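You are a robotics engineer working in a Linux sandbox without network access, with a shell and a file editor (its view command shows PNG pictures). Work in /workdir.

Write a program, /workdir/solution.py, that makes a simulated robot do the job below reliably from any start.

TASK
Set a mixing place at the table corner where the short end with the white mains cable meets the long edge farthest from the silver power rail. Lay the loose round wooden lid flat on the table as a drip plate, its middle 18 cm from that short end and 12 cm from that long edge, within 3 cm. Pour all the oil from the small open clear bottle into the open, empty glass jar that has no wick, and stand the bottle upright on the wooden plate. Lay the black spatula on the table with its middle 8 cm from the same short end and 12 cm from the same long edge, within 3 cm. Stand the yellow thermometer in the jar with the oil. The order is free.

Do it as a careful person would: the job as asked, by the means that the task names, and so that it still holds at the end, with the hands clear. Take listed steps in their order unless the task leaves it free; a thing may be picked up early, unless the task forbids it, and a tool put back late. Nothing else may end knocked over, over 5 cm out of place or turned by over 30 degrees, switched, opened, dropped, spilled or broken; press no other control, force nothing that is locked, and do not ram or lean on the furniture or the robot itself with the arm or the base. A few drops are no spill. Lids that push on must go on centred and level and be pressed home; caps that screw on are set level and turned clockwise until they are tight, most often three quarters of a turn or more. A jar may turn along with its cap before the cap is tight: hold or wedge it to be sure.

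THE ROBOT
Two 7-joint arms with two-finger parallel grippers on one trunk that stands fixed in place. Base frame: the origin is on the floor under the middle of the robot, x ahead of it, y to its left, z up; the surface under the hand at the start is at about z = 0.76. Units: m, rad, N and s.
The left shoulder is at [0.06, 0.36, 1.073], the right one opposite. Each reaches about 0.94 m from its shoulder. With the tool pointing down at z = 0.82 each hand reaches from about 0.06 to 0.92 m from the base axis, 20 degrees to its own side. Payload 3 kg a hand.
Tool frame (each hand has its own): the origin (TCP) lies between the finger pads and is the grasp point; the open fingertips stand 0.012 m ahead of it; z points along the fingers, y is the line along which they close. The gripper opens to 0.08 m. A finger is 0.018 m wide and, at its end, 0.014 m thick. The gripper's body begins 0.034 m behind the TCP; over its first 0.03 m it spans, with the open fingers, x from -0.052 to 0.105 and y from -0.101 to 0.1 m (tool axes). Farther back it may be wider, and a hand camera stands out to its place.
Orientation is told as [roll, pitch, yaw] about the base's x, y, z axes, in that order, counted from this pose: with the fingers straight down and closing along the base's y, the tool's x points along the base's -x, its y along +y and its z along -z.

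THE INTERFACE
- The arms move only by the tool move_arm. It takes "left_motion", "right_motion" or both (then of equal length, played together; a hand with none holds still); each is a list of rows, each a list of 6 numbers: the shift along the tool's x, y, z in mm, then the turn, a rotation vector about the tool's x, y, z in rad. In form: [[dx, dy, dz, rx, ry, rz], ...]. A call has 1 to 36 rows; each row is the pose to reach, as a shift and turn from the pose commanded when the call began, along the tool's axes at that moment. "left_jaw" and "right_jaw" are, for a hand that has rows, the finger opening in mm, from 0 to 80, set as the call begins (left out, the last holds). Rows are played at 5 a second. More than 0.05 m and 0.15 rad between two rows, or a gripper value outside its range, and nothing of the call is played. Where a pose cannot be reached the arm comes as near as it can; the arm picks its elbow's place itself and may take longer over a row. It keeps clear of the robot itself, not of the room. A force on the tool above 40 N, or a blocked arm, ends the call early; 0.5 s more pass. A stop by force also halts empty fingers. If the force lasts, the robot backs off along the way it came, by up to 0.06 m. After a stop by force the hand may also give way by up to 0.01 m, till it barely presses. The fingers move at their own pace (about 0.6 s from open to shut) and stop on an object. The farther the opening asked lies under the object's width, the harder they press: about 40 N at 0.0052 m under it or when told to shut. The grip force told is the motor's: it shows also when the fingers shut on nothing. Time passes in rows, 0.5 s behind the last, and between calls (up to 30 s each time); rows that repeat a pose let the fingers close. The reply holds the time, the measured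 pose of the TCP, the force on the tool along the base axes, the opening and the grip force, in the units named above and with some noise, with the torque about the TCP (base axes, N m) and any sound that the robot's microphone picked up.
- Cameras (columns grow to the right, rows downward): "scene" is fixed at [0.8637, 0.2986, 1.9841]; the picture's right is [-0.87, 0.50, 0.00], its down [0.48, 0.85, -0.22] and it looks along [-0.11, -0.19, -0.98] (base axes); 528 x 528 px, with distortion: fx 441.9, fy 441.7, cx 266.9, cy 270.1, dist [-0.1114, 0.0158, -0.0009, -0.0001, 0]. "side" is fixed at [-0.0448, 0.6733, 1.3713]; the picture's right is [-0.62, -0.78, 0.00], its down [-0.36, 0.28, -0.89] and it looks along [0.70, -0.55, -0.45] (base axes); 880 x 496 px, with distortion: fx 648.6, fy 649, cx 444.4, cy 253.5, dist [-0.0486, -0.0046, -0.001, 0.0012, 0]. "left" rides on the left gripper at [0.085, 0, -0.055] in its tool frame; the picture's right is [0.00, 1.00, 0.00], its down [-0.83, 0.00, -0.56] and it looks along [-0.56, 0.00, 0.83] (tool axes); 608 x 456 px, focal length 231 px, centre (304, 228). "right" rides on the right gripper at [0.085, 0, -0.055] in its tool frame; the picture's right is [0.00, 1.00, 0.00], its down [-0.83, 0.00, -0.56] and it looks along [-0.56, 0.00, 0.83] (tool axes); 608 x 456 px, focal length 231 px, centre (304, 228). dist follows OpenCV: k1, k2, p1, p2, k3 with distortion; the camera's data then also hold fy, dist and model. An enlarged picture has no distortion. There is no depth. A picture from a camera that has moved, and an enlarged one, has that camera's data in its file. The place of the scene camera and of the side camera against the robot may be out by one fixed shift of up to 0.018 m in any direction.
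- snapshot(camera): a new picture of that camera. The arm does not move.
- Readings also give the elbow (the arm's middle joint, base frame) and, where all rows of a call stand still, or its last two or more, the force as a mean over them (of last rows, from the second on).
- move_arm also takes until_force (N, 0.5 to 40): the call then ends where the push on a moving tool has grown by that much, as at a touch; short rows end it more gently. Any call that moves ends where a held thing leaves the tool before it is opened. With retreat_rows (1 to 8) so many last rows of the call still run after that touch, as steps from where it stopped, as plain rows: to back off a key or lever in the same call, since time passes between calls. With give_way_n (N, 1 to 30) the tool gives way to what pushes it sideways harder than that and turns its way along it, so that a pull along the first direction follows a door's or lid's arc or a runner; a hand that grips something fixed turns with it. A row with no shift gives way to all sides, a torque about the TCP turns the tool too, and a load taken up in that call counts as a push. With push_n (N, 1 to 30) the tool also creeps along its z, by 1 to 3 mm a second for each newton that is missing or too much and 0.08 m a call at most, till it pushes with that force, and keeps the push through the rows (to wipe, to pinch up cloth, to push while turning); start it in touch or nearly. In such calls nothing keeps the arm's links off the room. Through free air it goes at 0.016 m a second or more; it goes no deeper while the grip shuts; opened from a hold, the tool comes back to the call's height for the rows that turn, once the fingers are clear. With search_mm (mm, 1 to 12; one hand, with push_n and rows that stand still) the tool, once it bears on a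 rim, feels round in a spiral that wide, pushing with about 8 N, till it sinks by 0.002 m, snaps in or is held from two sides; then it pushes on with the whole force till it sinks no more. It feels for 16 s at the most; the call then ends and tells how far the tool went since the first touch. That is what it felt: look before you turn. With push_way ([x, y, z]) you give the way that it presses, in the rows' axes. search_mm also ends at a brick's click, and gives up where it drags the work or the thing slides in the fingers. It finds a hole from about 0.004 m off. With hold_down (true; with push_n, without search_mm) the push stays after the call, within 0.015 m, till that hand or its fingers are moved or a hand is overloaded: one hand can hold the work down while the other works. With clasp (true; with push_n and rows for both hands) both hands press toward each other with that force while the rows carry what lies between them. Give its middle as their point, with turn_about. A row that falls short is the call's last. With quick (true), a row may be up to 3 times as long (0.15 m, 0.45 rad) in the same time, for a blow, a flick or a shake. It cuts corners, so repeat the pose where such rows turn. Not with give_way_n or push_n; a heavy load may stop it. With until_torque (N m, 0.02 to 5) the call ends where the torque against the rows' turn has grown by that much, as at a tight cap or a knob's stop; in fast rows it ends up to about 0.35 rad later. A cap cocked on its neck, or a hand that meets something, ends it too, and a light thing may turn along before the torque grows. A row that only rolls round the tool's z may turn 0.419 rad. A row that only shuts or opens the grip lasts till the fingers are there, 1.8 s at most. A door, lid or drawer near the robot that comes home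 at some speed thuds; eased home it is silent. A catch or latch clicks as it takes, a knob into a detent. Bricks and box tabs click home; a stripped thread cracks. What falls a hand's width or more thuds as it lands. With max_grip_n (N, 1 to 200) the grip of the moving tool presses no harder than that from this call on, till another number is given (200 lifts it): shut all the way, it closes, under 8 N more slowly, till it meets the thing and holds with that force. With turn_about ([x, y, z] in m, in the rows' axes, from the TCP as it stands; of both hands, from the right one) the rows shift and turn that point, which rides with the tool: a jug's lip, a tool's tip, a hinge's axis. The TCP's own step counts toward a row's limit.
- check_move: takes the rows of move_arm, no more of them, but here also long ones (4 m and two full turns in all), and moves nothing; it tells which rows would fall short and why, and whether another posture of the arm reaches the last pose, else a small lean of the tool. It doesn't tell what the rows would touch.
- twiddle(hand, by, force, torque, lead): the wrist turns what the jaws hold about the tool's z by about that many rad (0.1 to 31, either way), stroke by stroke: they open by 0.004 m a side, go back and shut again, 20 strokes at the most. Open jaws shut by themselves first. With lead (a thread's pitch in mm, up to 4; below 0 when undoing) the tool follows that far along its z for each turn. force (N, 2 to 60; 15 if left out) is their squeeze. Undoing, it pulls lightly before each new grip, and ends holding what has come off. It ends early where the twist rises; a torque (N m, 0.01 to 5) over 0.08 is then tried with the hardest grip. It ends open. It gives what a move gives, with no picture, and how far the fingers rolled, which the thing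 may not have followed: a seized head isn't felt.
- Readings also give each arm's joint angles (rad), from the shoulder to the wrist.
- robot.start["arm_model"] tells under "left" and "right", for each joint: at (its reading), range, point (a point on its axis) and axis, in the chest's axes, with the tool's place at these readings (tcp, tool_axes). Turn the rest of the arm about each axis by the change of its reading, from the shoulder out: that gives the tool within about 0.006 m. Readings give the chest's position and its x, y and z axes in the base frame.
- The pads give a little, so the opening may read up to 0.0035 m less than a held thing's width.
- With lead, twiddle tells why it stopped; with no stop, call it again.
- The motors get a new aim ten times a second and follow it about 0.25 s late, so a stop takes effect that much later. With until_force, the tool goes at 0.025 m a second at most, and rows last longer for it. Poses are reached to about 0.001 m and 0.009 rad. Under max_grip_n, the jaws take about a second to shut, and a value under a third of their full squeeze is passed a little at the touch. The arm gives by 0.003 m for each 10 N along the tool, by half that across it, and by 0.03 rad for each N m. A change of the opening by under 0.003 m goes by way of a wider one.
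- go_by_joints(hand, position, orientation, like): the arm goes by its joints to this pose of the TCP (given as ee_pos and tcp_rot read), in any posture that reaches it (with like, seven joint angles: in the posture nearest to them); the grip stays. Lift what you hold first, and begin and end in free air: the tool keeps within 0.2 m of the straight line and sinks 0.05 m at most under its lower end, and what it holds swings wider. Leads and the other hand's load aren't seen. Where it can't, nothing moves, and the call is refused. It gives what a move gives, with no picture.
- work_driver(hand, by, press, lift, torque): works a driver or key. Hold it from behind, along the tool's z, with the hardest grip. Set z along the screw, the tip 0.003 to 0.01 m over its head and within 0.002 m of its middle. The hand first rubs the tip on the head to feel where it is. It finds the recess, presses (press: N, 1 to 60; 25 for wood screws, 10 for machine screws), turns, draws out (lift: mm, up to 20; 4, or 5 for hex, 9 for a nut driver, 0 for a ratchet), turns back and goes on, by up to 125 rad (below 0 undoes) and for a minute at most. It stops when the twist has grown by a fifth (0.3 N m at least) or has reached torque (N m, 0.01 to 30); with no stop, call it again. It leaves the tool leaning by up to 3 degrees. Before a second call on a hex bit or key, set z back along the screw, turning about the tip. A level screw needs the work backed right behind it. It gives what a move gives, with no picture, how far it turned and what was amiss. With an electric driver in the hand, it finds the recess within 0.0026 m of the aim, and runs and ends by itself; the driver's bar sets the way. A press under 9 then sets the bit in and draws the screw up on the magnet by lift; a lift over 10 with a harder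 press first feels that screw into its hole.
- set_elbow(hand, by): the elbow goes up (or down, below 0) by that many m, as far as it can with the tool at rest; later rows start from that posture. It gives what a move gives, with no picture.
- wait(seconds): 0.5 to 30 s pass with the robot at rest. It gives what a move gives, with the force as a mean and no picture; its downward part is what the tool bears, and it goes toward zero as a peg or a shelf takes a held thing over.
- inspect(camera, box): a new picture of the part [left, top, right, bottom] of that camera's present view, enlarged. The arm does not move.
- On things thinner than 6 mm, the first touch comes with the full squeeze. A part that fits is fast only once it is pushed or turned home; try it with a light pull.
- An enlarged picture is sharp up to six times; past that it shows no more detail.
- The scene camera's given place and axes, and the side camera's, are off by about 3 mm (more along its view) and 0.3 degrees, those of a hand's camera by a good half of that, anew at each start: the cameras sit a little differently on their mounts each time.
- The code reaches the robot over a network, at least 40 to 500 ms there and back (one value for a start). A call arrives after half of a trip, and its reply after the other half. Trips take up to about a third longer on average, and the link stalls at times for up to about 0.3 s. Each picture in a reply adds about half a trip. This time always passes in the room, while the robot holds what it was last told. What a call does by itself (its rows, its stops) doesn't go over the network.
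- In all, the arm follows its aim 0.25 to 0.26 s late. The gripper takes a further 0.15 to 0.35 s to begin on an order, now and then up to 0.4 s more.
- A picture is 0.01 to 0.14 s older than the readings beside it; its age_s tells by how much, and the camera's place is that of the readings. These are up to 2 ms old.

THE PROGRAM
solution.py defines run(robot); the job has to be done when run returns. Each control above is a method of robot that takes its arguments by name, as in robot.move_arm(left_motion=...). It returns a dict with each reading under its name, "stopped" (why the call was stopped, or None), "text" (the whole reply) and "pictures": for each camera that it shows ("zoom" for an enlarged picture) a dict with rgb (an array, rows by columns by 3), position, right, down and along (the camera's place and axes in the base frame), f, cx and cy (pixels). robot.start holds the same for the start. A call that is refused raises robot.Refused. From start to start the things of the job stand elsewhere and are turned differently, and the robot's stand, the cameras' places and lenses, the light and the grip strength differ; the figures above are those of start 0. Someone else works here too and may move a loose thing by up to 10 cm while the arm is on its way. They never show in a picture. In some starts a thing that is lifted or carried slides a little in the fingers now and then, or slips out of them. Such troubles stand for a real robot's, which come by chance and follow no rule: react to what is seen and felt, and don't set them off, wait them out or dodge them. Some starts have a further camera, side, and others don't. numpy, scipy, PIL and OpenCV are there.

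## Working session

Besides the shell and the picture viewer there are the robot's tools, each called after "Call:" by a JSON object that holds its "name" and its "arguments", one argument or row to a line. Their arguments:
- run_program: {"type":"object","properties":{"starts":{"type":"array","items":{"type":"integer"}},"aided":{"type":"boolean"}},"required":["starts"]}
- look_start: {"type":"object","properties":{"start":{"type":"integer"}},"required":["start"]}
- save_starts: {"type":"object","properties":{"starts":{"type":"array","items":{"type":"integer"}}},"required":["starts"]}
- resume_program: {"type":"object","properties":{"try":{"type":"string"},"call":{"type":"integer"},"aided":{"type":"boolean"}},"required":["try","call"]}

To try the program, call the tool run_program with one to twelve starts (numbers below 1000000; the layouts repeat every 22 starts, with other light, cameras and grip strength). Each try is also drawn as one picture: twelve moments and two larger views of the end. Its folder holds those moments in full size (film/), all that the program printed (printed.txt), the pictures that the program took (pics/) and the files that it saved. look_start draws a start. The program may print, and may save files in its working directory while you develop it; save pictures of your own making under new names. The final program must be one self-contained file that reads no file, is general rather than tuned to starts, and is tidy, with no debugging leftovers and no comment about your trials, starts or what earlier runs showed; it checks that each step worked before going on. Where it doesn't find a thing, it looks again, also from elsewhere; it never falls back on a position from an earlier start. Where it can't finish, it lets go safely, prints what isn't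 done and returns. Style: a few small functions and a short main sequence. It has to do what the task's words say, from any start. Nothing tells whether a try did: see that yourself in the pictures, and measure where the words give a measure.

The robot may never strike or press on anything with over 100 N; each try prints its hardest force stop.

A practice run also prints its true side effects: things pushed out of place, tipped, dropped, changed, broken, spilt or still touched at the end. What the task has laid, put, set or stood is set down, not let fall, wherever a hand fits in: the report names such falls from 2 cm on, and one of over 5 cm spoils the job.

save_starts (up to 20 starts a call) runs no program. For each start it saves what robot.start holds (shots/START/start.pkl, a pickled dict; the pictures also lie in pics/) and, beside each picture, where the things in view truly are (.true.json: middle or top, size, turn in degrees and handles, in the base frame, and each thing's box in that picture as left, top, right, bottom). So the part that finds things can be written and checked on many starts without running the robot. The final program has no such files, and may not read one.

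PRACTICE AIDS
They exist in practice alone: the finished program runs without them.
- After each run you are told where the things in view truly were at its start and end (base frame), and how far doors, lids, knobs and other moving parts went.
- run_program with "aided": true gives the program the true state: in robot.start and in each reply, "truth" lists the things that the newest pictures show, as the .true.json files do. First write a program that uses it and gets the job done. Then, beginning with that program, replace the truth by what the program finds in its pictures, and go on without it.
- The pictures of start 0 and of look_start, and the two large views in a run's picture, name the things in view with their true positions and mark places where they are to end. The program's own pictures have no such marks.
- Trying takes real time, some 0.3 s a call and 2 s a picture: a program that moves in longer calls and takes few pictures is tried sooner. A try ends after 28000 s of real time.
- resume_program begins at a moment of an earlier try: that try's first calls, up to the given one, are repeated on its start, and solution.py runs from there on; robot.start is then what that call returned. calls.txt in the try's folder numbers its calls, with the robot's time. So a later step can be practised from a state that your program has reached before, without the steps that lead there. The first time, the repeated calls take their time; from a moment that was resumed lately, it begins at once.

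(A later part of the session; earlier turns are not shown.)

```bash
cd /workdir && cat src/c1_pic.py src/c2_things.py
```

```text
# ---------------------------------------------------------------- pictures

class Picture:
    """A camera picture, in logarithmic colour with the camera's cast taken out."""

    def __init__(self, data, shift=0.0):
        self.data, self.position = data, np.array(data["position"]) + shift
        self.axes = np.array([data["right"], data["down"], data["along"]]).T
        self.size = np.array(data["rgb"].shape[1::-1])
        colour = np.log(data["rgb"].astype(np.float32) + 12)
        self.colour = colour - np.median(colour - colour.mean(2, keepdims=True), axis=(0, 1))
        self.edge_maps = {}

    def pixels(self, points):
        """Where points in the base frame lie in the picture, as complex numbers column + 1j * row."""
        seen = (points - self.position) @ self.axes
        flat = (seen[..., 0] + 1j * seen[..., 1]) / np.maximum(seen[..., 2], 1e-3)
        if "dist" in self.data:
            square = np.minimum(np.abs(flat) ** 2, 1.5)
            flat = flat * (1 + self.data["dist"][0] * square + self.data["dist"][1] * square ** 2)
        return self.data["f"] * flat + complex(self.data["cx"] - 0.5, self.data["cy"] - 0.5)

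    def shows(self, points):
        at = self.pixels(points)
        return (at.real > 1) & (at.imag > 1) & (at.real < self.size[0] - 2) & (at.imag < self.size[1] - 2)

    def colours(self, points):
        return sample(self.colour, self.pixels(points))

    def edge_map(self, blur):
        """Per pixel a complex number: twice the angle of the gradient, and how much it stands out."""
        if not self.edge_maps:
            slope = slopes(cv2.GaussianBlur(self.colour, (0, 0), 0.8))
            square = (slope ** 2).sum(2)
            self.edge_maps[0] = np.dstack([square.real, square.imag, (np.abs(slope) ** 2).sum(2)])
        if blur not in self.edge_maps:
            raw = self.edge_maps[0]
            near, wide = cv2.GaussianBlur(raw, (0, 0), blur), cv2.GaussianBlur(raw[..., 2], (0, 0), 2 * blur + 1)
            level = 0.7 * near[..., 2] + 0.3 * wide + 2 * np.median(raw[..., 2]) + 1e-6
            self.edge_maps[blur] = (near[..., :2] / level[..., None]).astype(np.float32)
        return self.edge_maps[blur]

    def edge_fit(self, strokes, slack):
        """How well the strokes (..., n, 2, 3) lie along edges, give or take `slack` metres."""
        ends = self.pixels(strokes)
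        distance = np.linalg.norm(strokes.reshape(-1, 3)[::97].mean(0) - self.position)
        blur = float(np.clip(np.round(0.5 * slack * self.data["f"] / distance, 1), 0.7, 25))
        edges = sample(self.edge_map(blur), ends.mean(-1))
        direction = (ends[..., 1] - ends[..., 0]) ** 2
        fits = -(edges[..., 0] * direction.real + edges[..., 1] * direction.imag) / (np.abs(direction) + 1e-9)
        return fits.mean(-1) / np.maximum((edges[..., 0] != 0).mean(-1), 0.7)


def sample(image, at):
    """The image's values at complex pixel places; zero outside."""
    flat = np.resize(at.astype(np.complex64), (at.size // 1000 + 1, 1000))
    values = cv2.remap(image, flat.view(np.float32).reshape(*flat.shape, 2), None, cv2.INTER_LINEAR)
    return values.reshape(flat.size, -1)[:at.size].reshape(*at.shape, -1)


def slopes(image):
    """The gradient of an image as complex numbers."""
    return (cv2.Sobel(image, cv2.CV_32F, 1, 0) + 1j * cv2.Sobel(image, cv2.CV_32F, 0, 1)) / 8


def table_grid(middle, angle, reach, cell):
    """A square of points at table height; its columns run along `angle`."""
    steps = np.arange(-reach, reach + cell / 2, cell)
    return (np.array([*middle[:2], TABLE]) + steps[None, :, None] * heading(angle)
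            + steps[:, None, None] * heading(angle + np.pi / 2))


def hand_camera_shift(picture, pose, gap):
    """The correction of a hand camera's place, along its right, that makes the fingers mirror images."""
    finger = np.array(list(itertools.product([0.009], gap / 2 + np.arange(-0.002, 0.02, 0.0004),
                                             np.arange(-0.022, 0.014, 0.0004))))

    def edges(points):
        return sample(picture.edge_map(0.7), picture.pixels(from_tool(pose, points)))

    return max(np.arange(-0.005, 0.005, 0.0001), key=lambda shift: np.sum(
        edges(finger - [0, shift, 0]) * edges(finger * [1, -1, 1] - [0, shift, 0]) * [1, -1]))


def scene_camera_shift(scene, hand_pictures):
    """The correction of the scene camera's place that makes the table top match the hands' views."""
    def flat_edges(picture, points):
        slope = slopes(cv2.GaussianBlur(picture.colours(points).mean(2), (0, 0), 1.2))
        inside = cv2.erode(picture.shows(points).astype(np.uint8), np.ones((9, 9)))
        edges = inside * slope ** 2 / (np.abs(slope) ** 2 + 0.05 ** 2)
        return np.dstack([edges.real, edges.imag]).astype(np.float32)

    cell, margin, found = 0.002, 18, []
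    grid = table_grid([0.62, 0], 0.0, 0.4, cell)
    from_hands = sum(flat_edges(picture, grid) for picture in hand_pictures)[margin:-margin, margin:-margin]
    for rise in np.arange(-0.024, 0.025, 0.004):
        fit = cv2.matchTemplate(flat_edges(scene, grid - [0, 0, rise]), from_hands, cv2.TM_CCORR_NORMED)
        _, best, _, (column, row) = cv2.minMaxLoc(fit)
        found.append((best, (margin - column) * cell, (margin - row) * cell, rise))
    best, *shift = max(found)
    return np.array(shift) if best > 0.3 else np.zeros(3)


# ---------------------------------------------------------------- the table

def cloth_mask(picture, grid):
    """The table's black cloth in a view from above, and where the picture shows the room at all."""
    grey = picture.colours(grid).mean(2)
    valid = picture.shows(grid) & ((grid[..., 0] > 0.2) | (np.abs(grid[..., 1]) > 0.55))
    dark = valid & (grey < np.percentile(grey[valid], 12) + 0.45)
    dark = cv2.morphologyEx(dark.astype(np.uint8), cv2.MORPH_CLOSE, np.ones((5, 5)))
    _, labels, stats, _ = cv2.connectedComponentsWithStats(dark)
    return grey, labels == 1 + stats[1:, cv2.CC_STAT_AREA].argmax(), valid


def first_edge(cloth, valid):
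    """Rows and columns along the topmost straight edge of the cloth; None if it is out of view."""
    columns = np.flatnonzero(cloth.any(0))
    rows = cloth.argmax(0)[columns]
    seen = valid[np.maximum(rows - 4, 0), columns]
    support = np.convolve(np.bincount(rows[seen], minlength=len(cloth)), np.ones(3), "same")
    if support.max() < 55:
        return None
    top = np.argmax(support >= 55)
    on_edge = seen & (np.abs(rows - top - support[top:top + 5].argmax()) <= 3)
    return rows[on_edge] - 1, columns[on_edge]


def find_corner(picture):
    """The corner of the mixing place, and the directions away from its short end and its long edge."""
    cell = 0.004
    grey, cloth, valid = cloth_mask(picture, table_grid([0.8, 0], 0.0, 1.3, cell))
    slope = slopes(cv2.GaussianBlur(cloth.astype(np.float32), (0, 0), 3))
    angle = np.angle(np.sum(slope ** 4 * cv2.erode(valid.astype(np.uint8), np.ones((21, 21))))) / 4
    grid = table_grid([0.8, 0], angle, 1.3, cell)
    grey, cloth, valid = cloth_mask(picture, grid)
    bright = (valid & ~cloth).astype(np.float32)
    thin_and_white = cv2.morphologyEx(grey, cv2.MORPH_TOPHAT, np.ones((7, 7))) > 0.7
    corners = []
    for flip, turns in itertools.product((1, -1), range(4)):
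        points, on_cloth, in_view, light, white = (
            np.rot90(layer, turns)[::flip] for layer in (grid, cloth, valid, bright, thin_and_white))
        long_edge, short_end = first_edge(on_cloth, in_view), first_edge(on_cloth.T, in_view.T)
        if long_edge is None or short_end is None:
            continue
        top, left = int(np.median(long_edge[0])), int(np.median(short_end[0]))
        band, flank = cv2.blur(light, (170, 11)), cv2.blur(on_cloth.astype(np.float32), (170, 7))
        rail = (band * np.roll(flank, 20, 0) * np.roll(flank, -20, 0)).max(1)
        row = rail.argmax()
        cable = white[max(row - 15, 0):row + 15, left + 5:left + 45].any(0).mean()
        farthest = row - top > np.flatnonzero(on_cloth.any(1)).max() - row or row - top > 120
        corners.append((farthest * rail[row] * cable, points[long_edge], points[short_end[::-1]], points[top + 50, left + 50]))
    if not corners or max(c[0] for c in corners) < 0.15:
        return None
    _, long_edge, short_end, inside = max(corners, key=lambda c: c[0])
    spread = np.vstack([long_edge - long_edge.mean(0), np.cross(short_end - short_end.mean(0), [0, 0, 1])])
    along = np.linalg.svd(spread, full_matrices=False)[2][0]
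    across = np.cross(along, [0, 0, 1])
    corner = along * np.median(short_end @ along) + across * np.median(long_edge @ across) + [0, 0, TABLE]
    return corner, along * np.sign((inside - corner) @ along), across * np.sign((inside - corner) @ across)


# ---------------------------------------------------------------- the things

def strokes(corners, z, count, closed=True):
    """Short strokes spread evenly along a polygon at height z, all given in mm."""
    corners = np.array([*corners, corners[0]] if closed else corners, float)
    run = np.append(0, np.cumsum(np.linalg.norm(np.diff(corners, axis=0), axis=1)))
    at = (np.arange(count)[:, None] + 0.5) * run[-1] / count + [-0.5, 0.5]
    return np.stack([np.interp(at, run, corners[:, 0]), np.interp(at, run, corners[:, 1]), np.full(at.shape, z)], -1) / 1000


def ring(radius, z, count, span=180):
    """Strokes along a circle, to `span` degrees on both sides of the x axis."""
    return strokes(radius * heading(deg(np.linspace(-span, span, 181)))[:, :2], z, count, False)


def flanks(radius, heights):
    """Strokes along both sides of an upright cylinder that is seen from its x side."""
    return np.vstack([strokes([(-1, y), (1, y)], z, 1, False) for z in heights for y in (-radius, radius)])


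def rounded_box(x0, x1, half, bevel):
    side = [(x0, half - bevel), (x0 + 0.3 * bevel, half - 0.3 * bevel), (x0 + bevel, half),
            (x1 - bevel, half), (x1 - 0.3 * bevel, half - 0.3 * bevel), (x1, half - bevel)]
    return side + [(x, -y) for x, y in side[::-1]]


def ramp(value, low, high):
    return np.clip((value - low) / (high - low), 0, 1)


def is_wood(colours):
    """Warm in colour, or too overexposed to tell."""
    return np.maximum(ramp(np.median(colours[..., 0] - colours[..., 2], -1), 0.1, 0.2),
                      0.75 * ramp(np.median(colours.mean(-1), -1), 5.35, 5.45))


def is_yellow(colours):
    return ramp(np.median(colours[..., 1] - colours[..., 2], -1), 0.25, 0.55)


def is_black(colours):
    return ramp(np.median(colours.mean(-1), -1), 4.8, 4.4)


def is_pale(colours):
    return ramp(np.percentile(colours.mean(-1), 25, -1), 4.3, 4.7)


def is_clear(colours):
    """Given three rings of colours (mouth, round it, body): nothing reddish, and no bright cap on the mouth."""
    mouth, around, body = np.split(colours, 3, -2)
    reddish = np.maximum(*(np.median(part[..., 0] - part[..., 1], -1) for part in (mouth, body)))
    return ramp(reddish, 0.08, 0.04) * ramp(mouth.mean(-1).min(-1) - around.mean(-1).min(-1), 1.0, 0.6)


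def is_any_colour(colours):
    return np.ones(colours.shape[:-2])


class Kind(NamedTuple):
    """What a thing looks like, in its own axes with the origin under it."""
    radius: float
    height: float
    outline: np.ndarray
    spots: np.ndarray
    colour_test: Callable
    least_fit: float
    long: bool = False

    @property
    def extent(self):
        return np.hypot(self.outline[..., 0], self.outline[..., 1]).max()


SPATULA_EDGE = ((-103, -7), (-100, -2), (-93, 0), (-50, -0.5), (0, 0.5), (38, 4.5), (53, 16), (65, 19), (80, 19), (95, 16),
                (102, 9), (103.5, -18), (80, -19.5), (55, -19), (38, -9.5), (25, -7.5), (0, -10), (-45, -13.5), (-90, -14.5),
                (-99, -12))
PROBE_TIP = np.array([0.154, 0, 0.006])
KINDS = {
    "lid": Kind(0.037, 0.018, np.vstack([ring(36.5, 18, 36), ring(36.5, 9, 10, 80)]), ring(30, 18, 8)[:, 0], is_wood, 0.6),
    "jar": Kind(0.036, 0.079, np.vstack([ring(35, 78.5, 36), ring(35, 2, 14, 85), flanks(35.5, range(15, 70, 12))]),
                np.vstack([ring(28, 79, 10), ring(44, 79, 10), ring(28, 40, 10)])[:, 0], is_clear, 0.62),
    "bottle": Kind(0.0245, 0.091, np.vstack([ring(20, 86, 24), ring(17, 78, 14), ring(24, 2, 14, 85),
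                                             flanks(24.5, range(10, 50, 9))]),
                   np.vstack([ring(11, 91, 8), ring(30, 91, 8), ring(19, 45, 8)])[:, 0], is_clear, 0.6),
    "spatula": Kind(0.0, 0.012, np.vstack([strokes(SPATULA_EDGE, 6, 36), strokes(SPATULA_EDGE[5:15], 4, 16, False)]),
                    strokes([(-80, -7), (0, -5), (90, 0)], 6, 7, False)[:, 0], is_black, 0.68, True),
    "thermometer": Kind(0.028, 0.028, np.vstack([
        strokes(rounded_box(-14.5, 14.5, 22.5, 10), 25, 16), strokes(rounded_box(-11.5, 3.5, 13, 1), 28, 10),
        strokes(rounded_box(5, 12, 16.5, 2), 28, 8), strokes([(20, 1.8), (150, 1.8)], 7, 10, False),
        strokes([(20, -1.8), (150, -1.8)], 7, 10, False)]),
        np.array([(x, y, 0.027) for x in (-0.006, 0.0) for y in (-0.018, 0.018)]), is_yellow, 0.5, True),
    "melter": Kind(0.075, 0.187, ring(58, 175, 36), ring(46, 184, 12)[:, 0], is_pale, 0.65),
    "closed jar": Kind(0.038, 0.092, ring(35.5, 88, 36), ring(28, 88, 12)[:, 0], is_pale, 0.65),
}
HELD_OUTLINES = {"bottle": ((1, ring(20.2, 88, 36)), (0.4, ring(16.4, 88, 36)), (-0.7, ring(23, 88, 36))),
                 "thermometer": ((1, KINDS["thermometer"].outline),)}


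def climb(score, guesses, steps, slack):
    """Improve the best guesses in ever smaller steps; returns them and their scores, best first."""
    moves = np.array(list(itertools.product(*[(0, -step, step) if step else (0,) for step in steps])))
    values = np.concatenate([score(part, slack) for part in np.array_split(guesses, len(guesses) // 4000 + 1)])
    guesses, keep = guesses[np.argsort(-values)], 240
    while slack > 0.0004:
        moves, slack, guesses, keep = moves / 2, slack / 2, guesses[:keep], max(keep // 2, 12)
        for _ in range(2):
            trials = guesses[:, None] + moves
            values = score(trials, max(slack, 0.001))
            guesses, first = np.unique(trials[np.arange(len(trials)), values.argmax(1)].round(6), axis=0, return_index=True)
            values = values.max(1)[first]
        order = np.argsort(-values)
        guesses, values = guesses[order], values[order]
    return guesses, values


def kind_at(name, place):
    """What a thing looks like at this place; on the plate, the bottle takes its colour and stands out less."""
    return KINDS[name]._replace(colour_test=is_any_colour, least_fit=0.52) if place[2] > TABLE + 0.01 else KINDS[name]


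def find(picture, name, middle, reach):
    """The likely places of a thing within `reach` of `middle` and how well they fit, best first."""
    kind = kind_at(name, middle)

    def colour_fit(places):
        return kind.colour_test(picture.colours(placed(kind.spots, places)))

    def score(places, slack):
        if not kind.long:
            places = places.copy()
            places[..., 3] = np.arctan2(picture.position[1] - places[..., 1], picture.position[0] - places[..., 0])
        return picture.edge_fit(placed(kind.outline, places), slack) * colour_fit(places)

    cell, turn = (0.007, deg(7.5)) if kind.long else (0.004, 0.0)
    spots = table_grid(middle, 0.0, reach, cell).reshape(-1, 3) + [0, 0, middle[2] - TABLE]
    spots = spots[apart(spots, middle) <= reach]
    angles = np.arange(-np.pi, np.pi, turn) if turn else [0.0]
    guesses = np.column_stack([np.repeat(spots, len(angles), 0), np.tile(angles, len(spots))])
    guesses = guesses[colour_fit(guesses) > 0.3]
    if not len(guesses):
        return []
    rise = 0.003 if np.linalg.norm(picture.position - middle[:3]) < 0.25 and not kind.long else 0
    found = []
    for place, fit in zip(*climb(score, guesses, [cell, cell, rise, turn], cell)):
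        if all(apart(place, other) > 0.02 for other, _ in found):
            found.append((np.array([*place[:2], middle[2], place[3]]), fit))
    return found


def find_hold(picture, pose, name, hold):
    """The hold on a thing as the hand camera shows it, and how well it fits."""
    def score(holds, slack):
        def fit(outline):
            in_tool = (outline.reshape(-1, 3) - holds[..., None, :3]) @ rotation(holds)
            return picture.edge_fit(from_tool(pose, in_tool).reshape(*holds.shape[:-1], -1, 2, 3), slack)
        return sum(weight * fit(outline) for weight, outline in HELD_OUTLINES[name])

    tilts = deg(np.arange(-30, 31, 5)) if KINDS[name].long else [0]
    shifts = np.arange(-0.021, 0.022, 0.003)
    guesses = hold + np.array(list(itertools.product(shifts, [0], shifts, [0], tilts)))
    steps = [0.003, 0.002, 0.003, deg(2) * KINDS[name].long, deg(5) * KINDS[name].long]
    holds, fits = climb(score, guesses, steps, 0.003)
    return holds[0], fits[0]
```

```bash
cd /workdir && cat src/d_bench.py src/z_dev.py; cat build.sh
```

```text
# ---------------------------------------------------------------- the bench

GOALS = {"lid": (0.18, 0.12), "spatula": (0.08, 0.12)}
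WORK_AREA = (0.32, 0.22)
LOOKOUTS = ((0.25, 0.15), (0.45, 0.3), (0.2, 0.4), (0.55, 0.12))
ON_PLATE = np.array([0, 0, 0.017, 0])


class Bench:
    """The table, what is known of the things on it, and the means to look at them."""

    def __init__(self, robot):
        self.robot, readings = robot, dict(robot.start)
        self.arms = [Arm(robot, name, readings) for name in HANDS]
        self.cameras = {name: Picture(robot.start["pictures"][name]) for name in ("scene", *HANDS)}
        self.shifts = {arm.name: hand_camera_shift(self.cameras[arm.name], arm.pose, arm.read("finger_gap"))
                       for arm in self.arms}
        self.shifts["scene"] = scene_camera_shift(self.cameras["scene"], [self.cameras[name] for name in HANDS])
        self.corner = self.along = self.across = None
        self.places, self.fixtures, self.set_down = {}, [], set()
        self.held, self.tippings, self.poured, self.standing = None, 0, False, False

    def at(self, from_short_end, from_long_edge):
        """A place on the table, turned along the short end."""
        return np.array([*(self.corner + from_short_end * self.along + from_long_edge * self.across),
                         np.arctan2(self.across[1], self.across[0])])

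    def on_table(self, point):
        return min((point[:3] - self.corner) @ self.along, (point[:3] - self.corner) @ self.across) > 0.02

    def obstacles(self, *but):
        """Upright cylinders (x, y, radius, top) round all that stands on the table."""
        things = self.fixtures + [thing for thing in self.places.items() if thing[0] not in (*but, "spatula")]
        return [(*place[:2], KINDS[name].radius, place[2] + KINDS[name].height) for name, place in things]

    def zoom(self, camera, middle, radius, height=0.1):
        """A new picture, enlarged to an upright cylinder."""
        points = placed(np.vstack([ring(1000 * radius, 1000 * z, 16)[:, 0] for z in (0, height)]), [*middle[:3], 0])
        if camera in HANDS:
            arm = self.arms[HANDS.index(camera)]
            points = from_tool(arm.first_pose, to_tool(arm.pose, points))
        at, size = self.cameras[camera].pixels(points), self.cameras[camera].size
        low = np.clip([at.real.min(), at.imag.min()], 0, size * 5 // 6)
        high = np.clip([at.real.max(), at.imag.max()], low + size // 6, size)
        data = self.robot.inspect(camera=camera, box=[int(edge) for edge in (*low, *high)])["pictures"]["zoom"]
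        return Picture(data, self.shifts[camera] * (np.array(data["right"]) if camera in HANDS else 1))

    def in_sight(self, picture, name, place):
        """Whether a thing at this place would be neither behind a fixture nor the very thing that is held."""
        sight = np.linspace(picture.position, place[:3] + [0, 0, KINDS[name].height], 100)
        in_hand = self.held and name != "lid" and apart(place, self.held[0].pose) < 0.045
        return not in_hand and clearance(sight, self.obstacles(*self.places)).min() > -0.02

    def search(self, name, camera, middle, reach, picture=None):
        """Look for a thing round `middle`, closer where in doubt, and note its place; whether it was found.

        A sighting from afar that only confirms the known place leaves that as it is.
        """
        kind = kind_at(name, middle)
        picture = picture or self.zoom(camera, middle, reach + kind.extent, kind.height)
        found = [(place, fit) for place, fit in find(picture, name, middle, reach) if self.in_sight(picture, name, place)]
        if found and found[0][1] < max([kind.least_fit] + [fit + 0.15 for _, fit in found[1:]]):
            found = [closer for place, fit in found[:3] if fit > 0.4 for closer in
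                     find(self.zoom(camera, place, kind.extent + 0.03, kind.height), name, place, 0.014)[:1]]
        place, fit = max(found, key=lambda candidate: candidate[1], default=(None, 0))
        if fit < kind.least_fit:
            return False
        from_afar = np.linalg.norm(picture.position - place[:3]) > 0.5
        if not (from_afar and name in self.places and difference(place, self.places[name]) < 0.012):
            self.places[name] = place
        return True

    def recheck(self, name, cameras):
        """Look for a thing round its last place with one camera after another; whether it was found."""
        place = self.places[name]
        return any(self.search(name, camera, place, 0.03 if place[2] > TABLE + 0.01 else 0.125) for camera in cameras)

    def park(self, arm):
        """Bring a hand out of the way, to where its camera overlooks the work."""
        home = np.array([0.42, 0.5 * arm.side, TABLE + 0.36, -arm.side * deg(70), deg(-20)])
        if np.abs(arm.aim - home).max() > 0.01:
            route = [raised(arm.aim, SAFE), home]
            if not arm.reaches(route) or arm.move(route, jaw=0.08):
                arm.swing_to(home)
            arm.readings.update(self.robot.set_elbow(hand=arm.name, by=0.2))

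    def viewpoints(self):
        """One camera after another, the hands' also from over the table."""
        yield from ("scene", *HANDS)
        for lookout in LOOKOUTS:
            point = self.at(*lookout)
            arm = self.arms[int(point[1] < 0)]
            pose = np.array([*point[:2], TABLE + 0.33, -arm.side * deg(30), deg(25)])
            self.park(self.arms[int(point[1] >= 0)])
            if arm.reaches([pose]):
                arm.go([pose])
                yield arm.name

    def find_table(self):
        for camera in ("scene", *HANDS):
            data = self.robot.snapshot(camera=camera)["pictures"][camera]
            frame = find_corner(Picture(data, self.shifts["scene"] * (camera == "scene")))
            if frame:
                self.corner, self.along, self.across = frame
                return
        raise Trouble("the table's corner was not found")

    def find_fixtures(self, picture):
        """Note the melters and closed jars, which the hands have to keep clear of."""
        tops = [place[:3] + [0, 0, KINDS[name].height] for name, place in self.places.items()]
        for name in ("melter", "closed jar"):
            for place, fit in find(picture, name, self.at(*WORK_AREA), 0.5):
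                top = place[:3] + [0, 0, KINDS[name].height]
                if fit > KINDS[name].least_fit and all(abs(picture.pixels(top) - picture.pixels(other)) > 15 for other in tops):
                    self.fixtures.append((name, place))
                    tops.append(top)

    def thermometer_in_jar(self):
        """Whether two cameras agree on a yellow head in the air beside the jar's mouth."""
        jar = self.places["jar"]
        spots = placed(box_grid((-0.1, -0.1, 0.1), (0.1, 0.1, 0.16), 0.006), jar)[:, None]
        return sum(is_yellow(self.zoom(camera, jar, 0.11, 0.17).colours(spots)) for camera in ("scene", *HANDS)).max() > 1.8

    def locate(self, name, overview):
        """Look for a thing where it was, then all over the table and from elsewhere; forget it if it is not found."""
        if name in self.places and self.search(name, "scene", self.places[name], 0.02, overview):
            return
        self.places.pop(name, None)
        for camera in self.viewpoints():
            if self.search(name, camera, self.at(*WORK_AREA), 0.45, overview if camera == "scene" else None):
                break
        if name == "bottle" and self.bottle_offset() < 0.04:
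            self.search(name, camera, self.places["lid"] + ON_PLATE, 0.04)
        for arm in self.arms:
            self.park(arm)

    def survey(self):
        """With both hands out of the way, see where all the things are."""
        for arm in self.arms:
            self.park(arm)
        if self.corner is None:
            self.find_table()
        overview = self.zoom("scene", self.at(*WORK_AREA), 0.45)
        self.locate("lid", overview)
        if not self.fixtures:
            self.find_fixtures(overview)
        for name in ("jar", "bottle", "spatula"):
            self.locate(name, overview)
        self.standing = self.poured and "jar" in self.places and self.thermometer_in_jar()
        if not self.standing:
            self.locate("thermometer", overview)

    def bottle_offset(self):
        """How far the bottle stands from the plate's middle."""
        return apart(self.places["bottle"], self.places["lid"]) if {"bottle", "lid"} <= set(self.places) else np.inf

    def undone(self):
        """The things that are not yet as the task wants them."""
        done = {name: name in self.places and apart(self.places[name], self.at(*goal)) < 0.018 for name, goal in GOALS.items()}
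        done.update(bottle=self.poured and self.bottle_offset() < 0.014, thermometer=self.standing)
        return [name for name in done if not (done[name] and name in self.set_down)]




# ---------------------------------------------------------------- development only
import pickle as _pickle, time as _time, sys as _sys
_NAMES = {"lid": "wooden lid", "jar": "candle jar", "bottle": "oil bottle", "thermometer": "thermometer", "spatula": "spatula"}
_LOG = open('log.txt', 'w', buffering=1)
def _say(*a): print(*a, file=_LOG)
def _true_place(t, n):
    p = np.array([*t['centre'][:2], TABLE]); a = deg(t.get('yaw', 0))
    if n == 'thermometer': a -= np.pi / 2; p = p - 0.069 * heading(a)
    return np.array([*p, a if KINDS[n].long else 0])
class Spy:
    def __init__(s, robot):
        s.r = robot; s.start = robot.start; s.Refused = robot.Refused; s.n = 0; s.known = {}; s.note('start', {}, robot.start)
    def note(s, name, kw, r):
        ch = []
        for t in r.get('truth', []):
            if t['name'] in _NAMES.values():
                o = s.known.get(t['name'])
                if o is None or np.abs(np.subtract(o['centre'], t['centre'])).max() > 0.0015 or abs(o.get('tilt', 0) - t.get('tilt', 0)) > 1:
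                    ch.append(f"{t['name']} {t['centre']} y{t.get('yaw')} t{t.get('tilt')}")
                s.known[t['name']] = t
        line = f"{s.n} t={r.get('t')} {name} " + ' '.join(f'{k}={v}' for k, v in kw.items() if not k.endswith('_motion'))
        if name == 'move_arm':
            for h in [h for h in HANDS if h + '_motion' in kw]:
                line += f" {h}[{len(kw[h+'_motion'])}] p{r[h+'_ee_pos']} r{r[h+'_tcp_rot']} F{r[h+'_contact_force']} gap {r[h+'_finger_gap']} g{r[h+'_grip_force']} q{r[h+'_joint angles']}"
        if name in ('set_elbow', 'go_by_joints'): h = kw['hand']; line += f" p{r[h+'_ee_pos']} r{r[h+'_tcp_rot']} q{r[h+'_joint angles']}"
        if name == 'wait': line += f" F{r['left_contact_force']} {r['right_contact_force']} T{r['left_wrist_torque']} {r['right_wrist_torque']}"
        if name == 'check_move': line += ' ' + r['text']
        else:
            extra = [l for l in r.get('text', '').split('\n') if not l.startswith(('left', 'right', 'chest', 't:', 'stopped', 'stops so')) and 'of its own' not in l]
            if extra: line += ' TEXT ' + '|'.join(extra)
        if r.get('stopped'): line += f" STOPPED {r['stopped']}"
        if ch: line += '\n      TRUTH ' + '; '.join(ch)
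        _say(line)
    def __getattr__(s, name):
        def call(**kw):
            try: r = getattr(s.r, name)(**kw)
            except s.Refused as e: _say('REFUSED', name, e); raise
            s.n += 1; s.note(name, kw, r); return r
        return call
_spy = None
_find, _find_hold, _run, _plan_grasp, _plan_carry, _survey = find, find_hold, run, plan_grasp, plan_carry, Bench.survey
def _keep(kind, picture, **kw):
    _pickle.dump(dict(kind=kind, cam={k: v for k, v in picture.data.items() if k != 'rgb'}, position=picture.position, png=cv2.imencode('.png', picture.data['rgb'])[1], truth=dict(_spy.known), **kw), open(f'k_{_spy.n:03d}_{kind}_{kw["name"][:4]}.pkl', 'wb'))
def find(picture, name, middle, reach):
    t = _time.time(); r = _find(picture, name, middle, reach); line = f'   FIND {name} d={np.linalg.norm(picture.position - middle[:3]):.2f} reach={reach} fits ' + '/'.join(f'{f:.2f}' for _, f in r[:3])
    if r and _NAMES.get(name) in _spy.known:
        e = r[0][0] - _true_place(_spy.known[_NAMES[name]], name)
        line += f' err right {1000 * e[:3] @ picture.axes[:, 0] if abs(e[2]) < 1e-6 else 0:.1f} xy {1000 * e[0]:.1f},{1000 * e[1]:.1f}' + (f' a {np.degrees(wrapped(e[3])):.1f}' if KINDS[name].long else '')
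    elif r: line += f' at {np.round(r[0][0], 3)}'
    _say(line + f' {_time.time() - t:.1f}s'); _keep('find', picture, name=name, middle=middle, reach=reach); return r
def find_hold(picture, pose, name, hold):
    r = _find_hold(picture, pose, name, hold); d = r[0] - hold
    _say(f'   HOLD {name} fit {r[1]:.2f} change mm {np.round(d[:3] * 1000, 1)} deg {np.round(np.degrees(d[3:]), 1)} now {np.round(r[0], 4)}'); _keep('hold', picture, name=name, pose=pose, hold=hold); return r
def plan_grasp(bench, name, legs):
    t = _time.time(); r = _plan_grasp(bench, name, legs); _say(f'   GRASP {name} {r[0].name} {np.round(r[1], 3)} angle {r[2]:.2f} {_time.time() - t:.0f}s'); return r
def plan_carry(bench, leg, **goal):
    t = _time.time(); r = _plan_carry(bench, leg, **goal); _say(f'   CARRY {leg.__name__} z {r[0][2]:.3f} mid {np.round(r[1][:2], 3)} to {np.round(r[3], 3)} {_time.time() - t:.0f}s'); return r
_oil_tint = oil_tint
def oil_tint(bench):
    r = _oil_tint(bench); _say(f'   TINT {r:.3f}'); return r
def _survey2(self):
    _survey(self); _say('   SURVEY undone', self.undone(), 'corner', np.round(self.corner, 3), 'fixtures', [(n, np.round(p[:2], 3).tolist()) for n, p in self.fixtures], 'shifts', {k: np.round(v, 4).tolist() for k, v in self.shifts.items()})
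Bench.survey = _survey2
_init = Trouble.__init__
Trouble.__init__ = lambda self, *a: (_say('   TROUBLE', *a), _init(self, *a))[1]
def run(robot):
    global _spy
    _spy = Spy(robot); _run(_spy)
#!/bin/bash
cd /workdir; cat src/a_head.py src/b_motion.py src/c1_pic.py src/c2_things.py src/d_bench.py src/e_job.py > scratch/core.py
if [ "$1" = dev ]; then cat scratch/core.py src/z_dev.py > solution.py; else cp scratch/core.py solution.py; fi
python3 -m py_compile solution.py; wc -l solution.py
```

```bash
cd /workdir && cat src/e_job.py
```

```text
# ---------------------------------------------------------------- planning

LIFTS = ((0.03, 0), (0.03, 0.12), (0.03, -0.12), (0.06, 0), (0.11, 0), (0.14, 0), (0.2, 0))
LANDING = 0.018
BOTTLE_LIP = np.array([-0.0205, 0, 0.091])
POUR = ((0, -0.07, 0.045), (30, -0.035, 0.04), (55, -0.012, 0.028), (70, -0.01, 0.018), (90, -0.008, 0.014),
        (110, -0.004, 0.014), (128, 0, 0.014))
STAND = ((25, 0, 0.135), (25, 0, 0.085), (25, 0.018, 0.03), (30, 0.027, 0.014), (39, 0.028, 0.011))


def pinch(x, y, z, yaw, pitch):
    """A hold at this height, or higher if the fingertips would touch the table."""
    return np.array([x, y, max(z, 0.004 + 0.012 * np.cos(pitch) + 0.009 * abs(np.sin(pitch))), yaw, pitch])


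class Handling(NamedTuple):
    """How a thing is gripped: holds with their penalties, the openings, and the points that must stay clear."""
    holds: list
    opening: float
    width: tuple
    force: float
    bulk: np.ndarray


HANDLING = {
    "lid": Handling([(pinch(0, 0, 0.018, 0, deg(t)), abs(t) / 8) for t in (0, -15, 15)],
                    0.08, (0.066, 0.077), 25, ring(37, -5, 12)[:, 0]),
    "spatula": Handling([(pinch(x, y, 0, yaw, deg(t)), abs(t) / 15 + 25 * abs(x - 0.012)) for yaw in (0, np.pi)
                         for x, y in ((0.015, -0.0035), (-0.01, -0.0053), (-0.03, -0.0063)) for t in (0, -15, 15, -30, 30)],
                        0.036, (0.006, 0.018), 200, strokes(SPATULA_EDGE, -8, 20)[:, 0]),
    "bottle": Handling([(tool_pose((0, 0, 0.074), 0, deg(t), (0, 0, 0.002)), abs(t - 62) / 10) for t in (52, 62, 72)],
                       0.07, (0.033, 0.044), 200,
                       np.vstack([ring(r, z, 12)[:, 0] for r, z in ((24.5, 0), (24.5, 23), (24.5, 46), (20.5, 91))])),
    "thermometer": Handling([(pinch(0, 0, 0.018, yaw, deg(t)), abs(t) / 30) for yaw in (0, np.pi) for t in (0, 8, 16, 24, -8, -16)],
                            0.066, (0.04, 0.049), 200, strokes([(0, 0), (165, 0)], -10, 8, False)[:, 0]),
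}


def turned(arm, name, hold, place, either_way=False):
    """The place with each angle at which the arm may hold the thing there."""
    yaws = arm.yaws(place)
    if KINDS[name].long:
        lined_up = hold[3] + place[3] + np.pi * np.arange(-4, 5, 1 if either_way else 2)
        yaws = lined_up[np.abs(lined_up - yaws.mean()) < np.pi]
    return [np.array([*place[:3], yaw - hold[3]]) for yaw in yaws]


def carries(bench, hold, start, onward, penalty=0.0, height_cost=20):
    """Routes that carry a thing to the poses `onward`, each with a penalty; low ones over the table come cheap."""
    aside = heading(np.arctan2(*(onward[0] - start)[1::-1]) + np.pi / 2)
    for lift, detour in LIFTS:
        up, over = raised(start, TABLE + hold[2] + lift), raised(onward[0], TABLE + hold[2] + lift)
        between = (up + over) / 2 + [*(detour * aside), 0, 0]
        yield [start, up, between, over, *onward], penalty + height_cost * lift + 3 * sum(not bench.on_table(p) for p in (between, over))


def to_rest(bench, arm, name, hold, start, goal=None):
    """Routes that set a thing down: at its goal, or at the given place."""
    if goal is None:
        goal = bench.places["lid"] + ON_PLATE if name == "bottle" else bench.at(*GOALS[name])
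    for skew in deg([0, -20, 20, -35, 35] if name == "spatula" else [0]):
        for place in turned(arm, name, hold, goal + [0, 0, 0, skew], name == "spatula"):
            end = posed(hold, place)
            yield from carries(bench, hold, start, [end + UP * LANDING, end, backed(end, 0.06)], 6 * abs(skew))


def to_pour(bench, arm, name, hold, start):
    """Routes that tip the bottle over the jar (by tilt, lip beyond its middle, lip above its rim) and back."""
    mouth, lip = bench.places["jar"][:3] + [0, 0, KINDS["jar"].height], to_tool(hold, BOTTLE_LIP)
    for yaw, higher in itertools.product(arm.yaws(mouth), (0, 0.01)):
        poses = [tool_pose(mouth - beyond * heading(yaw) + [0, 0, above + higher], yaw, hold[4] - deg(tilt), lip)
                 for tilt, beyond, above in POUR]
        yield from carries(bench, hold, start, poses + poses[-3::-2], 150 * higher, height_cost=80)


def to_stand(bench, arm, name, hold, start):
    """Routes that lean the thermometer into the jar (by lean, tip beyond its middle, tip's height)."""
    jar, tip, way = bench.places["jar"][:3], to_tool(hold, PROBE_TIP), np.sign(np.cos(hold[3]))
    for yaw in arm.yaws(jar):
        poses = [tool_pose(jar + way * beyond * heading(yaw) + [0, 0, z], yaw, hold[4] + way * deg(90 - lean), tip)
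                 for lean, beyond, z in STAND]
        yield from carries(bench, hold, start, poses + [backed(poses[-1], 0.06)])


def ranked(bench, arm, name, hold, options, joints):
    """The free ones among the routes for a held thing as (cost, route, last posture), best first."""
    routes, penalties = map(np.array, zip(*options))
    obstacles = bench.obstacles(name, "lid") if name == "bottle" else bench.obstacles(name)
    costs, ends = arm.judge(routes, joints, obstacles, HANDLING[name].opening, to_tool(hold, HANDLING[name].bulk))
    return [(costs[i] + penalties[i], routes[i], ends[i]) for i in np.argsort(costs + penalties) if np.isfinite(costs[i])]


def plan_carry(bench, leg, **goal):
    """The best route of this kind for the thing in the hand."""
    arm, name, hold = bench.held
    for _, route, _ in ranked(bench, arm, name, hold, leg(bench, arm, name, hold, arm.aim, **goal), arm.read("joint angles"))[:12]:
        if arm.reaches(route[1:]):
            return route[1:]
    raise Trouble(f"no free way to carry the {name}")


def approach(arm, grasp):
    near = backed(grasp, 0.06)
    return np.array([arm.aim, raised(arm.aim, SAFE), raised(near, SAFE), near, grasp])


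def plan_grasp(bench, name, legs):
    """The arm, hold and angle for a grasp from which all the legs that follow are free."""
    grasps, plans = [], []
    for arm in bench.arms:
        holds = [(hold, penalty, place) for hold, penalty in HANDLING[name].holds
                 for place in turned(arm, name, hold, bench.places[name])]
        routes = np.array([approach(arm, posed(hold, place)) for hold, _, place in holds])
        costs, ends = arm.judge(routes, arm.read("joint angles"), bench.obstacles(name), HANDLING[name].opening)
        grasps += [(cost + penalty, arm, hold, place[3], route, joints)
                   for cost, (hold, penalty, place), route, joints in zip(costs, holds, routes, ends) if np.isfinite(cost)]
    for cost, arm, hold, angle, route, joints in sorted(grasps, key=lambda grasp: grasp[0])[:50]:
        pose = route[-1]
        for leg in legs:
            ways = ranked(bench, arm, name, hold, leg(bench, arm, name, hold, pose), joints)
            if not ways:
                break
            cost, pose, joints = cost + ways[0][0], ways[0][1][-1], ways[0][2]
        else:
            plans.append((cost, arm, hold, angle, route))
            if len(plans) == 10:
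                break
    for _, arm, hold, angle, route in sorted(plans, key=lambda plan: plan[0]):
        if arm.reaches(route[1:]):
            return arm, hold, angle
    raise Trouble(f"no free way to grasp the {name}")


# ---------------------------------------------------------------- handling

def reach_for(bench, name, legs):
    """Bring a hand close to a thing, planning anew whenever its camera shows the thing elsewhere."""
    for _ in range(5):
        arm, hold, angle = plan_grasp(bench, name, legs)
        planned = bench.places[name]

        def grasp():
            place = bench.places[name]
            return posed(hold, [*place[:3], angle + wrapped(place[3] - planned[3])])

        def as_planned():
            return apart(bench.places[name], planned) < 0.012 and abs(grasp()[3] - hold[3] - angle) < deg(10)

        bench.park(bench.arms[1 - bench.arms.index(arm)])
        arm.go(approach(arm, grasp())[1:3], jaw=HANDLING[name].opening)
        if not bench.recheck(name, [arm.name]):
            raise Trouble(f"the {name} is not where it was")
        if as_planned():
            arm.go([backed(grasp(), 0.06)], step=0.025)
            if bench.search(name, arm.name, bench.places[name], 0.035) and as_planned():
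                return arm, hold, grasp()
            arm.go([raised(arm.aim, SAFE)])
            bench.recheck(name, [arm.name])
    raise Trouble(f"the {name} does not stay where it is seen")


def pick(bench, name, legs):
    """Grasp a thing and check that it is between the fingers."""
    handling = HANDLING[name]
    arm, hold, grasp = reach_for(bench, name, legs)
    arm.settle(backed(grasp, 0.035))
    if arm.move([grasp], step=0.003, until_force=3):
        raise Trouble(f"the fingers met something on the way to the {name}")
    if not handling.width[0] < arm.grip(0, handling.force) < handling.width[1]:
        raise Trouble(f"the fingers did not close on the {name}")
    bench.held = arm, name, hold + UP * (arm.pose[2] - grasp[2])
    bench.set_down.discard(name)
    return arm


def check_hold(bench):
    """Make sure that the thing is still in the hand, and see how it sits there."""
    arm, name, hold = bench.held
    if not arm.holding:
        raise Trouble(f"the {name} has slipped out")
    if name in HELD_OUTLINES:
        seen, fit = find_hold(bench.zoom(arm.name, arm.pose - UP * 0.03, 0.07, 0.06), arm.pose, name, hold)
        if fit > 0.5 and (np.abs(seen - hold) > [0.005, np.inf, 0.005, np.inf, deg(6)]).any():
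            bench.held = arm, name, np.array([seen[0], hold[1], seen[2], hold[3], seen[4]])


def bring(bench, leg, target=None, **goal):
    """Carry the held thing to the start of a leg, looking after it and the target; returns the poses from there."""
    arm, name, _ = bench.held
    cameras = ["scene", HANDS[1 - HANDS.index(arm.name)]]
    for other in {"jar", "bottle", target} & set(bench.places) - {name}:
        bench.recheck(other, ["scene"])
    for looks in range(5):
        route = plan_carry(bench, leg, **goal)
        there = looks and np.abs(route[:4] - arm.aim).max() < 0.025
        arm.go(route[:4], step=0.02, turn=0.09)
        if there:
            return route[3:]
        check_hold(bench)
        if not target:
            return route[3:]
        if leg is not to_pour:
            bench.recheck(target, cameras)
        elif not bench.recheck(target, [arm.name, *cameras]):
            raise Trouble(f"the {target} is not where it was")
    raise Trouble(f"the {target} does not stay where it is seen")


def set_down(bench, poses):
    """Lower the held thing until it bears on what is under it, and let go."""
    arm, name, hold = bench.held
    arm.settle(poses[0])
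    arm.move([poses[1] - UP * {"bottle": 0.02, "lid": 0.003}.get(name, 0)], step=0.0015, until_force=3)
    angle = poses[1][3] - hold[3]
    bench.held, bench.places[name] = None, np.array([*(poses[1][:3] - placed(hold[:3], [0, 0, 0, angle])), angle * KINDS[name].long])
    bench.set_down.add(name)
    arm.withdraw(HANDLING[name].opening)
    bench.search(name, arm.name, bench.places[name], 0.04)


def lay(bench, name):
    pick(bench, name, [to_rest])
    set_down(bench, bring(bench, to_rest))


def oil_tint(bench):
    """How yellow the inside of the held bottle looks."""
    arm, _, hold = bench.held
    inside = from_tool(arm.pose, to_tool(hold, np.vstack([ring(radius, 60, 16)[:, 0] for radius in (4, 8, 12)])))
    colours = bench.zoom(arm.name, arm.pose - UP * 0.03, 0.07, 0.06).colours(inside)
    return np.median(colours[:, 1] - colours[:, 2])


def pour(bench):
    """Tip the held bottle over the jar, right it again and see that the oil is gone; a second tipping leaves none."""
    arm, poses = bench.held[0], bring(bench, to_pour, "jar")
    tint = oil_tint(bench)
    try:
        arm.go(poses[1:3], step=0.015, turn=0.08)
        arm.go(poses[3:5], step=0.01, turn=0.025)
        arm.go(poses[5:7], step=0.01, turn=0.04)
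        bench.robot.wait(seconds=10)
        bench.tippings += 1
    finally:
        arm.move([pose for pose in poses[7:] if pose[4] > arm.aim[4]] or poses[:1], step=0.015, turn=0.08)
    check_hold(bench)
    bench.poured = oil_tint(bench) < tint - 0.02 or bench.tippings > 1


def empty_and_stand(bench, name):
    pick(bench, name, [to_rest] if bench.poured else [to_pour, to_rest])
    while not bench.poured:
        pour(bench)
    set_down(bench, bring(bench, to_rest, "lid"))


def lean_in_jar(bench, name):
    """Lower the thermometer's tip to the jar's floor, lean it on the rim and let go."""
    arm = pick(bench, name, [to_stand])
    poses = bring(bench, to_stand, "jar")
    if arm.move(poses[1:3], step=0.004, until_force=2):
        arm.go(poses[:1], step=0.01)
        raise Trouble("the probe met something on its way into the jar")
    arm.move(poses[3:5], step=0.002, turn=0.015, until_force=1.5)
    bench.held = None
    bench.set_down.add(name)
    arm.withdraw(HANDLING[name].opening)


def let_go(bench, name):
    """After a trouble: put back what is still held, open the hand and lift it clear."""
    if bench.held and bench.held[0].holding:
        arm, _, hold = bench.held
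        try:
            set_down(bench, bring(bench, to_rest, goal=bench.places[name]))
        except Trouble:
            arm.move([arm.aim + UP * (TABLE + hold[2] - arm.aim[2])], step=0.003, until_force=3)
    bench.held = None
    for arm in bench.arms:
        if arm.aim[2] < SAFE - 0.01:
            arm.withdraw(HANDLING[name].opening)


# ---------------------------------------------------------------- the job

STEPS = {"lid": lay, "spatula": lay, "bottle": empty_and_stand, "thermometer": lean_in_jar}
NEEDS = {"bottle": {"jar", "lid"}, "thermometer": {"jar"}}
MOST_TRIES = 5


def next_step(bench, tries):
    """The thing to deal with next: in the usual order, but those that gave less trouble first."""
    undone = bench.undone()
    ready = [name for name in undone if {name, *NEEDS.get(name, ())} <= set(bench.places) and tries[name] < MOST_TRIES
             and not (name == "lid" and bench.bottle_offset() < 0.05)
             and not (name == "bottle" and "lid" in undone and bench.bottle_offset() >= 0.05)
             and not (name == "thermometer" and not bench.poured)]
    return min(ready, key=lambda name: tries[name] + 2 * (name == "thermometer"), default=None)


def attempt(bench, name):
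    try:
        STEPS[name](bench, name)
    except Trouble as trouble:
        print(f"The {name} has to wait: {trouble}.")
        let_go(bench, name)


def run(robot):
    bench, tries = Bench(robot), dict.fromkeys(STEPS, 0)
    try:
        bench.survey()
        while name := next_step(bench, tries):
            tries[name] += 1
            attempt(bench, name)
            bench.survey()
    except (Trouble, robot.Refused) as trouble:
        print(f"Stopped: {trouble}.")
    undone = bench.undone()
    print(f"Not done: {', '.join(undone)}." if undone else "The mixing place is set.")
```

```bash
cd /workdir && ls runs/018_start29 runs/018_start29/pics runs/018_start29/film | head -120; python3 tools/brief.py -s 018 | cut -c1-300
```

```text
runs/018_start29:
calls.txt
film
film.png
k_008_find_bott.pkl
k_008_find_clos.pkl
k_008_find_jar.pkl
k_008_find_lid.pkl
k_008_find_melt.pkl
k_008_find_spat.pkl
k_008_find_ther.pkl
k_011_find_lid.pkl
k_013_find_lid.pkl
k_017_find_bott.pkl
k_018_find_jar.pkl
k_026_find_lid.pkl
k_030_find_bott.pkl
k_030_find_jar.pkl
k_030_find_lid.pkl
k_030_find_spat.pkl
k_030_find_ther.pkl
k_033_find_spat.pkl
k_035_find_spat.pkl
k_045_find_bott.pkl
k_045_find_jar.pkl
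k_045_find_lid.pkl
k_045_find_spat.pkl
k_045_find_ther.pkl
k_048_find_bott.pkl
k_050_find_bott.pkl
k_054_find_jar.pkl
k_055_find_jar.pkl
k_056_find_jar.pkl
k_059_hold_bott.pkl
k_060_find_jar.pkl
k_063_hold_bott.pkl
k_064_find_jar.pkl
k_073_hold_bott.pkl
k_075_find_jar.pkl
k_076_find_lid.pkl
k_079_hold_bott.pkl
k_080_find_lid.pkl
k_088_find_bott.pkl
k_092_find_bott.pkl
k_092_find_jar.pkl
k_092_find_lid.pkl
k_092_find_spat.pkl
k_095_find_ther.pkl
k_098_find_spat.pkl
k_100_find_spat.pkl
k_104_find_bott.pkl
k_105_find_jar.pkl
k_117_find_spat.pkl
k_121_find_bott.pkl
k_121_find_jar.pkl
k_121_find_lid.pkl
k_121_find_spat.pkl
k_124_find_ther.pkl
k_127_find_ther.pkl
k_129_find_ther.pkl
k_133_find_bott.pkl
k_134_find_jar.pkl
k_137_hold_ther.pkl
k_138_find_jar.pkl
k_139_find_jar.pkl
k_140_find_jar.pkl
k_152_find_bott.pkl
k_152_find_jar.pkl
k_152_find_lid.pkl
k_152_find_spat.pkl
k_155_find_ther.pkl
k_158_find_ther.pkl
k_159_find_ther.pkl
k_163_find_bott.pkl
k_163_find_jar.pkl
k_163_find_lid.pkl
k_163_find_spat.pkl
k_166_find_ther.pkl
k_169_find_ther.pkl
k_170_find_ther.pkl
k_174_find_bott.pkl
k_174_find_jar.pkl
k_174_find_lid.pkl
k_174_find_spat.pkl
k_177_find_ther.pkl
k_180_find_ther.pkl
k_181_find_ther.pkl
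k_185_find_bott.pkl
k_185_find_jar.pkl
k_185_find_lid.pkl
k_185_find_spat.pkl
k_188_find_ther.pkl
k_191_find_ther.pkl
k_192_find_ther.pkl
k_196_find_bott.pkl
k_196_find_jar.pkl
k_196_find_lid.pkl
k_196_find_spat.pkl
k_199_find_ther.pkl
log.txt
pics
printed.txt
solution.py

runs/018_start29/film:
00_0s.png
01_11s.png
02_41s.png
03_60s.png
04_79s.png
05_100s.png
06_132s.png
07_165s.png
08_200s.png
09_241s.png
10_305s.png
11_358s.png

runs/018_start29/pics:
000_left.json
== 018_start22 <35 spatula d0.15 0.96/0.65 ERR6> <97 jar d1.37 r0.02 LOW 0.44/0.33 e4> <98 jar d1.37 r0.014 LOW 0.47 e3> <98 jar d1.31 0.60/0.50 ERR375> <104 bottle d1.35 r0.014 LOW 0.58/0.45 e9> tints 0.040 -0.020
== 018_start23  tints 0.374 0.201
== 018_start24  tints 0.044 -0.016
== 018_start25 30 !! TROUBLE no free way to grasp the spatula  <44 jar d0.23 0.93/0.86 ERR95> <86 jar d1.36 0.59/0.41 ERR75> <135 bottle d1.34 r0.014 LOW 0.54/0.31 e5> tints 0.054 -0.001
== 018_start26 <67 jar d0.23 0.81/0.60 ERR5> tints 0.041 -0.009
== 018_start27 <11 bottle d1.28 0.57 ERR209> tints 0.041 -0.012
== 018_start28 30 !! TROUBLE no free way to grasp the spatula  tints 0.053 0.002
== 018_start29 {36 MOVED spatula [-0.02   0.022  0.   ] t4} 38 !! TROUBLE the fingers did not close on the spatula  {146 MOVED thermometer [ 0.07  -0.051 -0.078] t97} <155 thermometer d1.31 0.54 ERR112> <158 thermometer d0.35 0.47/0.29 ERR115> 159 !! TROUBLE the thermometer is not where it was  170 
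== 018_start30 <95 bottle d1.35 r0.014 LOW 0.54/0.44 e6> tints 0.066 0.007
== 018_start31 STOPPED stopped in row 19 (left hand): the held thing left the tool; the commanded pose is now the measured 42 !! TROUBLE the left hand did not get there: stopped in row 19 (left hand): the held thing left the tool; the comm <62 jar d0.24 0.61/0.61 ERR78> <63 jar d0.24 r0.014 LOW 0.65
```

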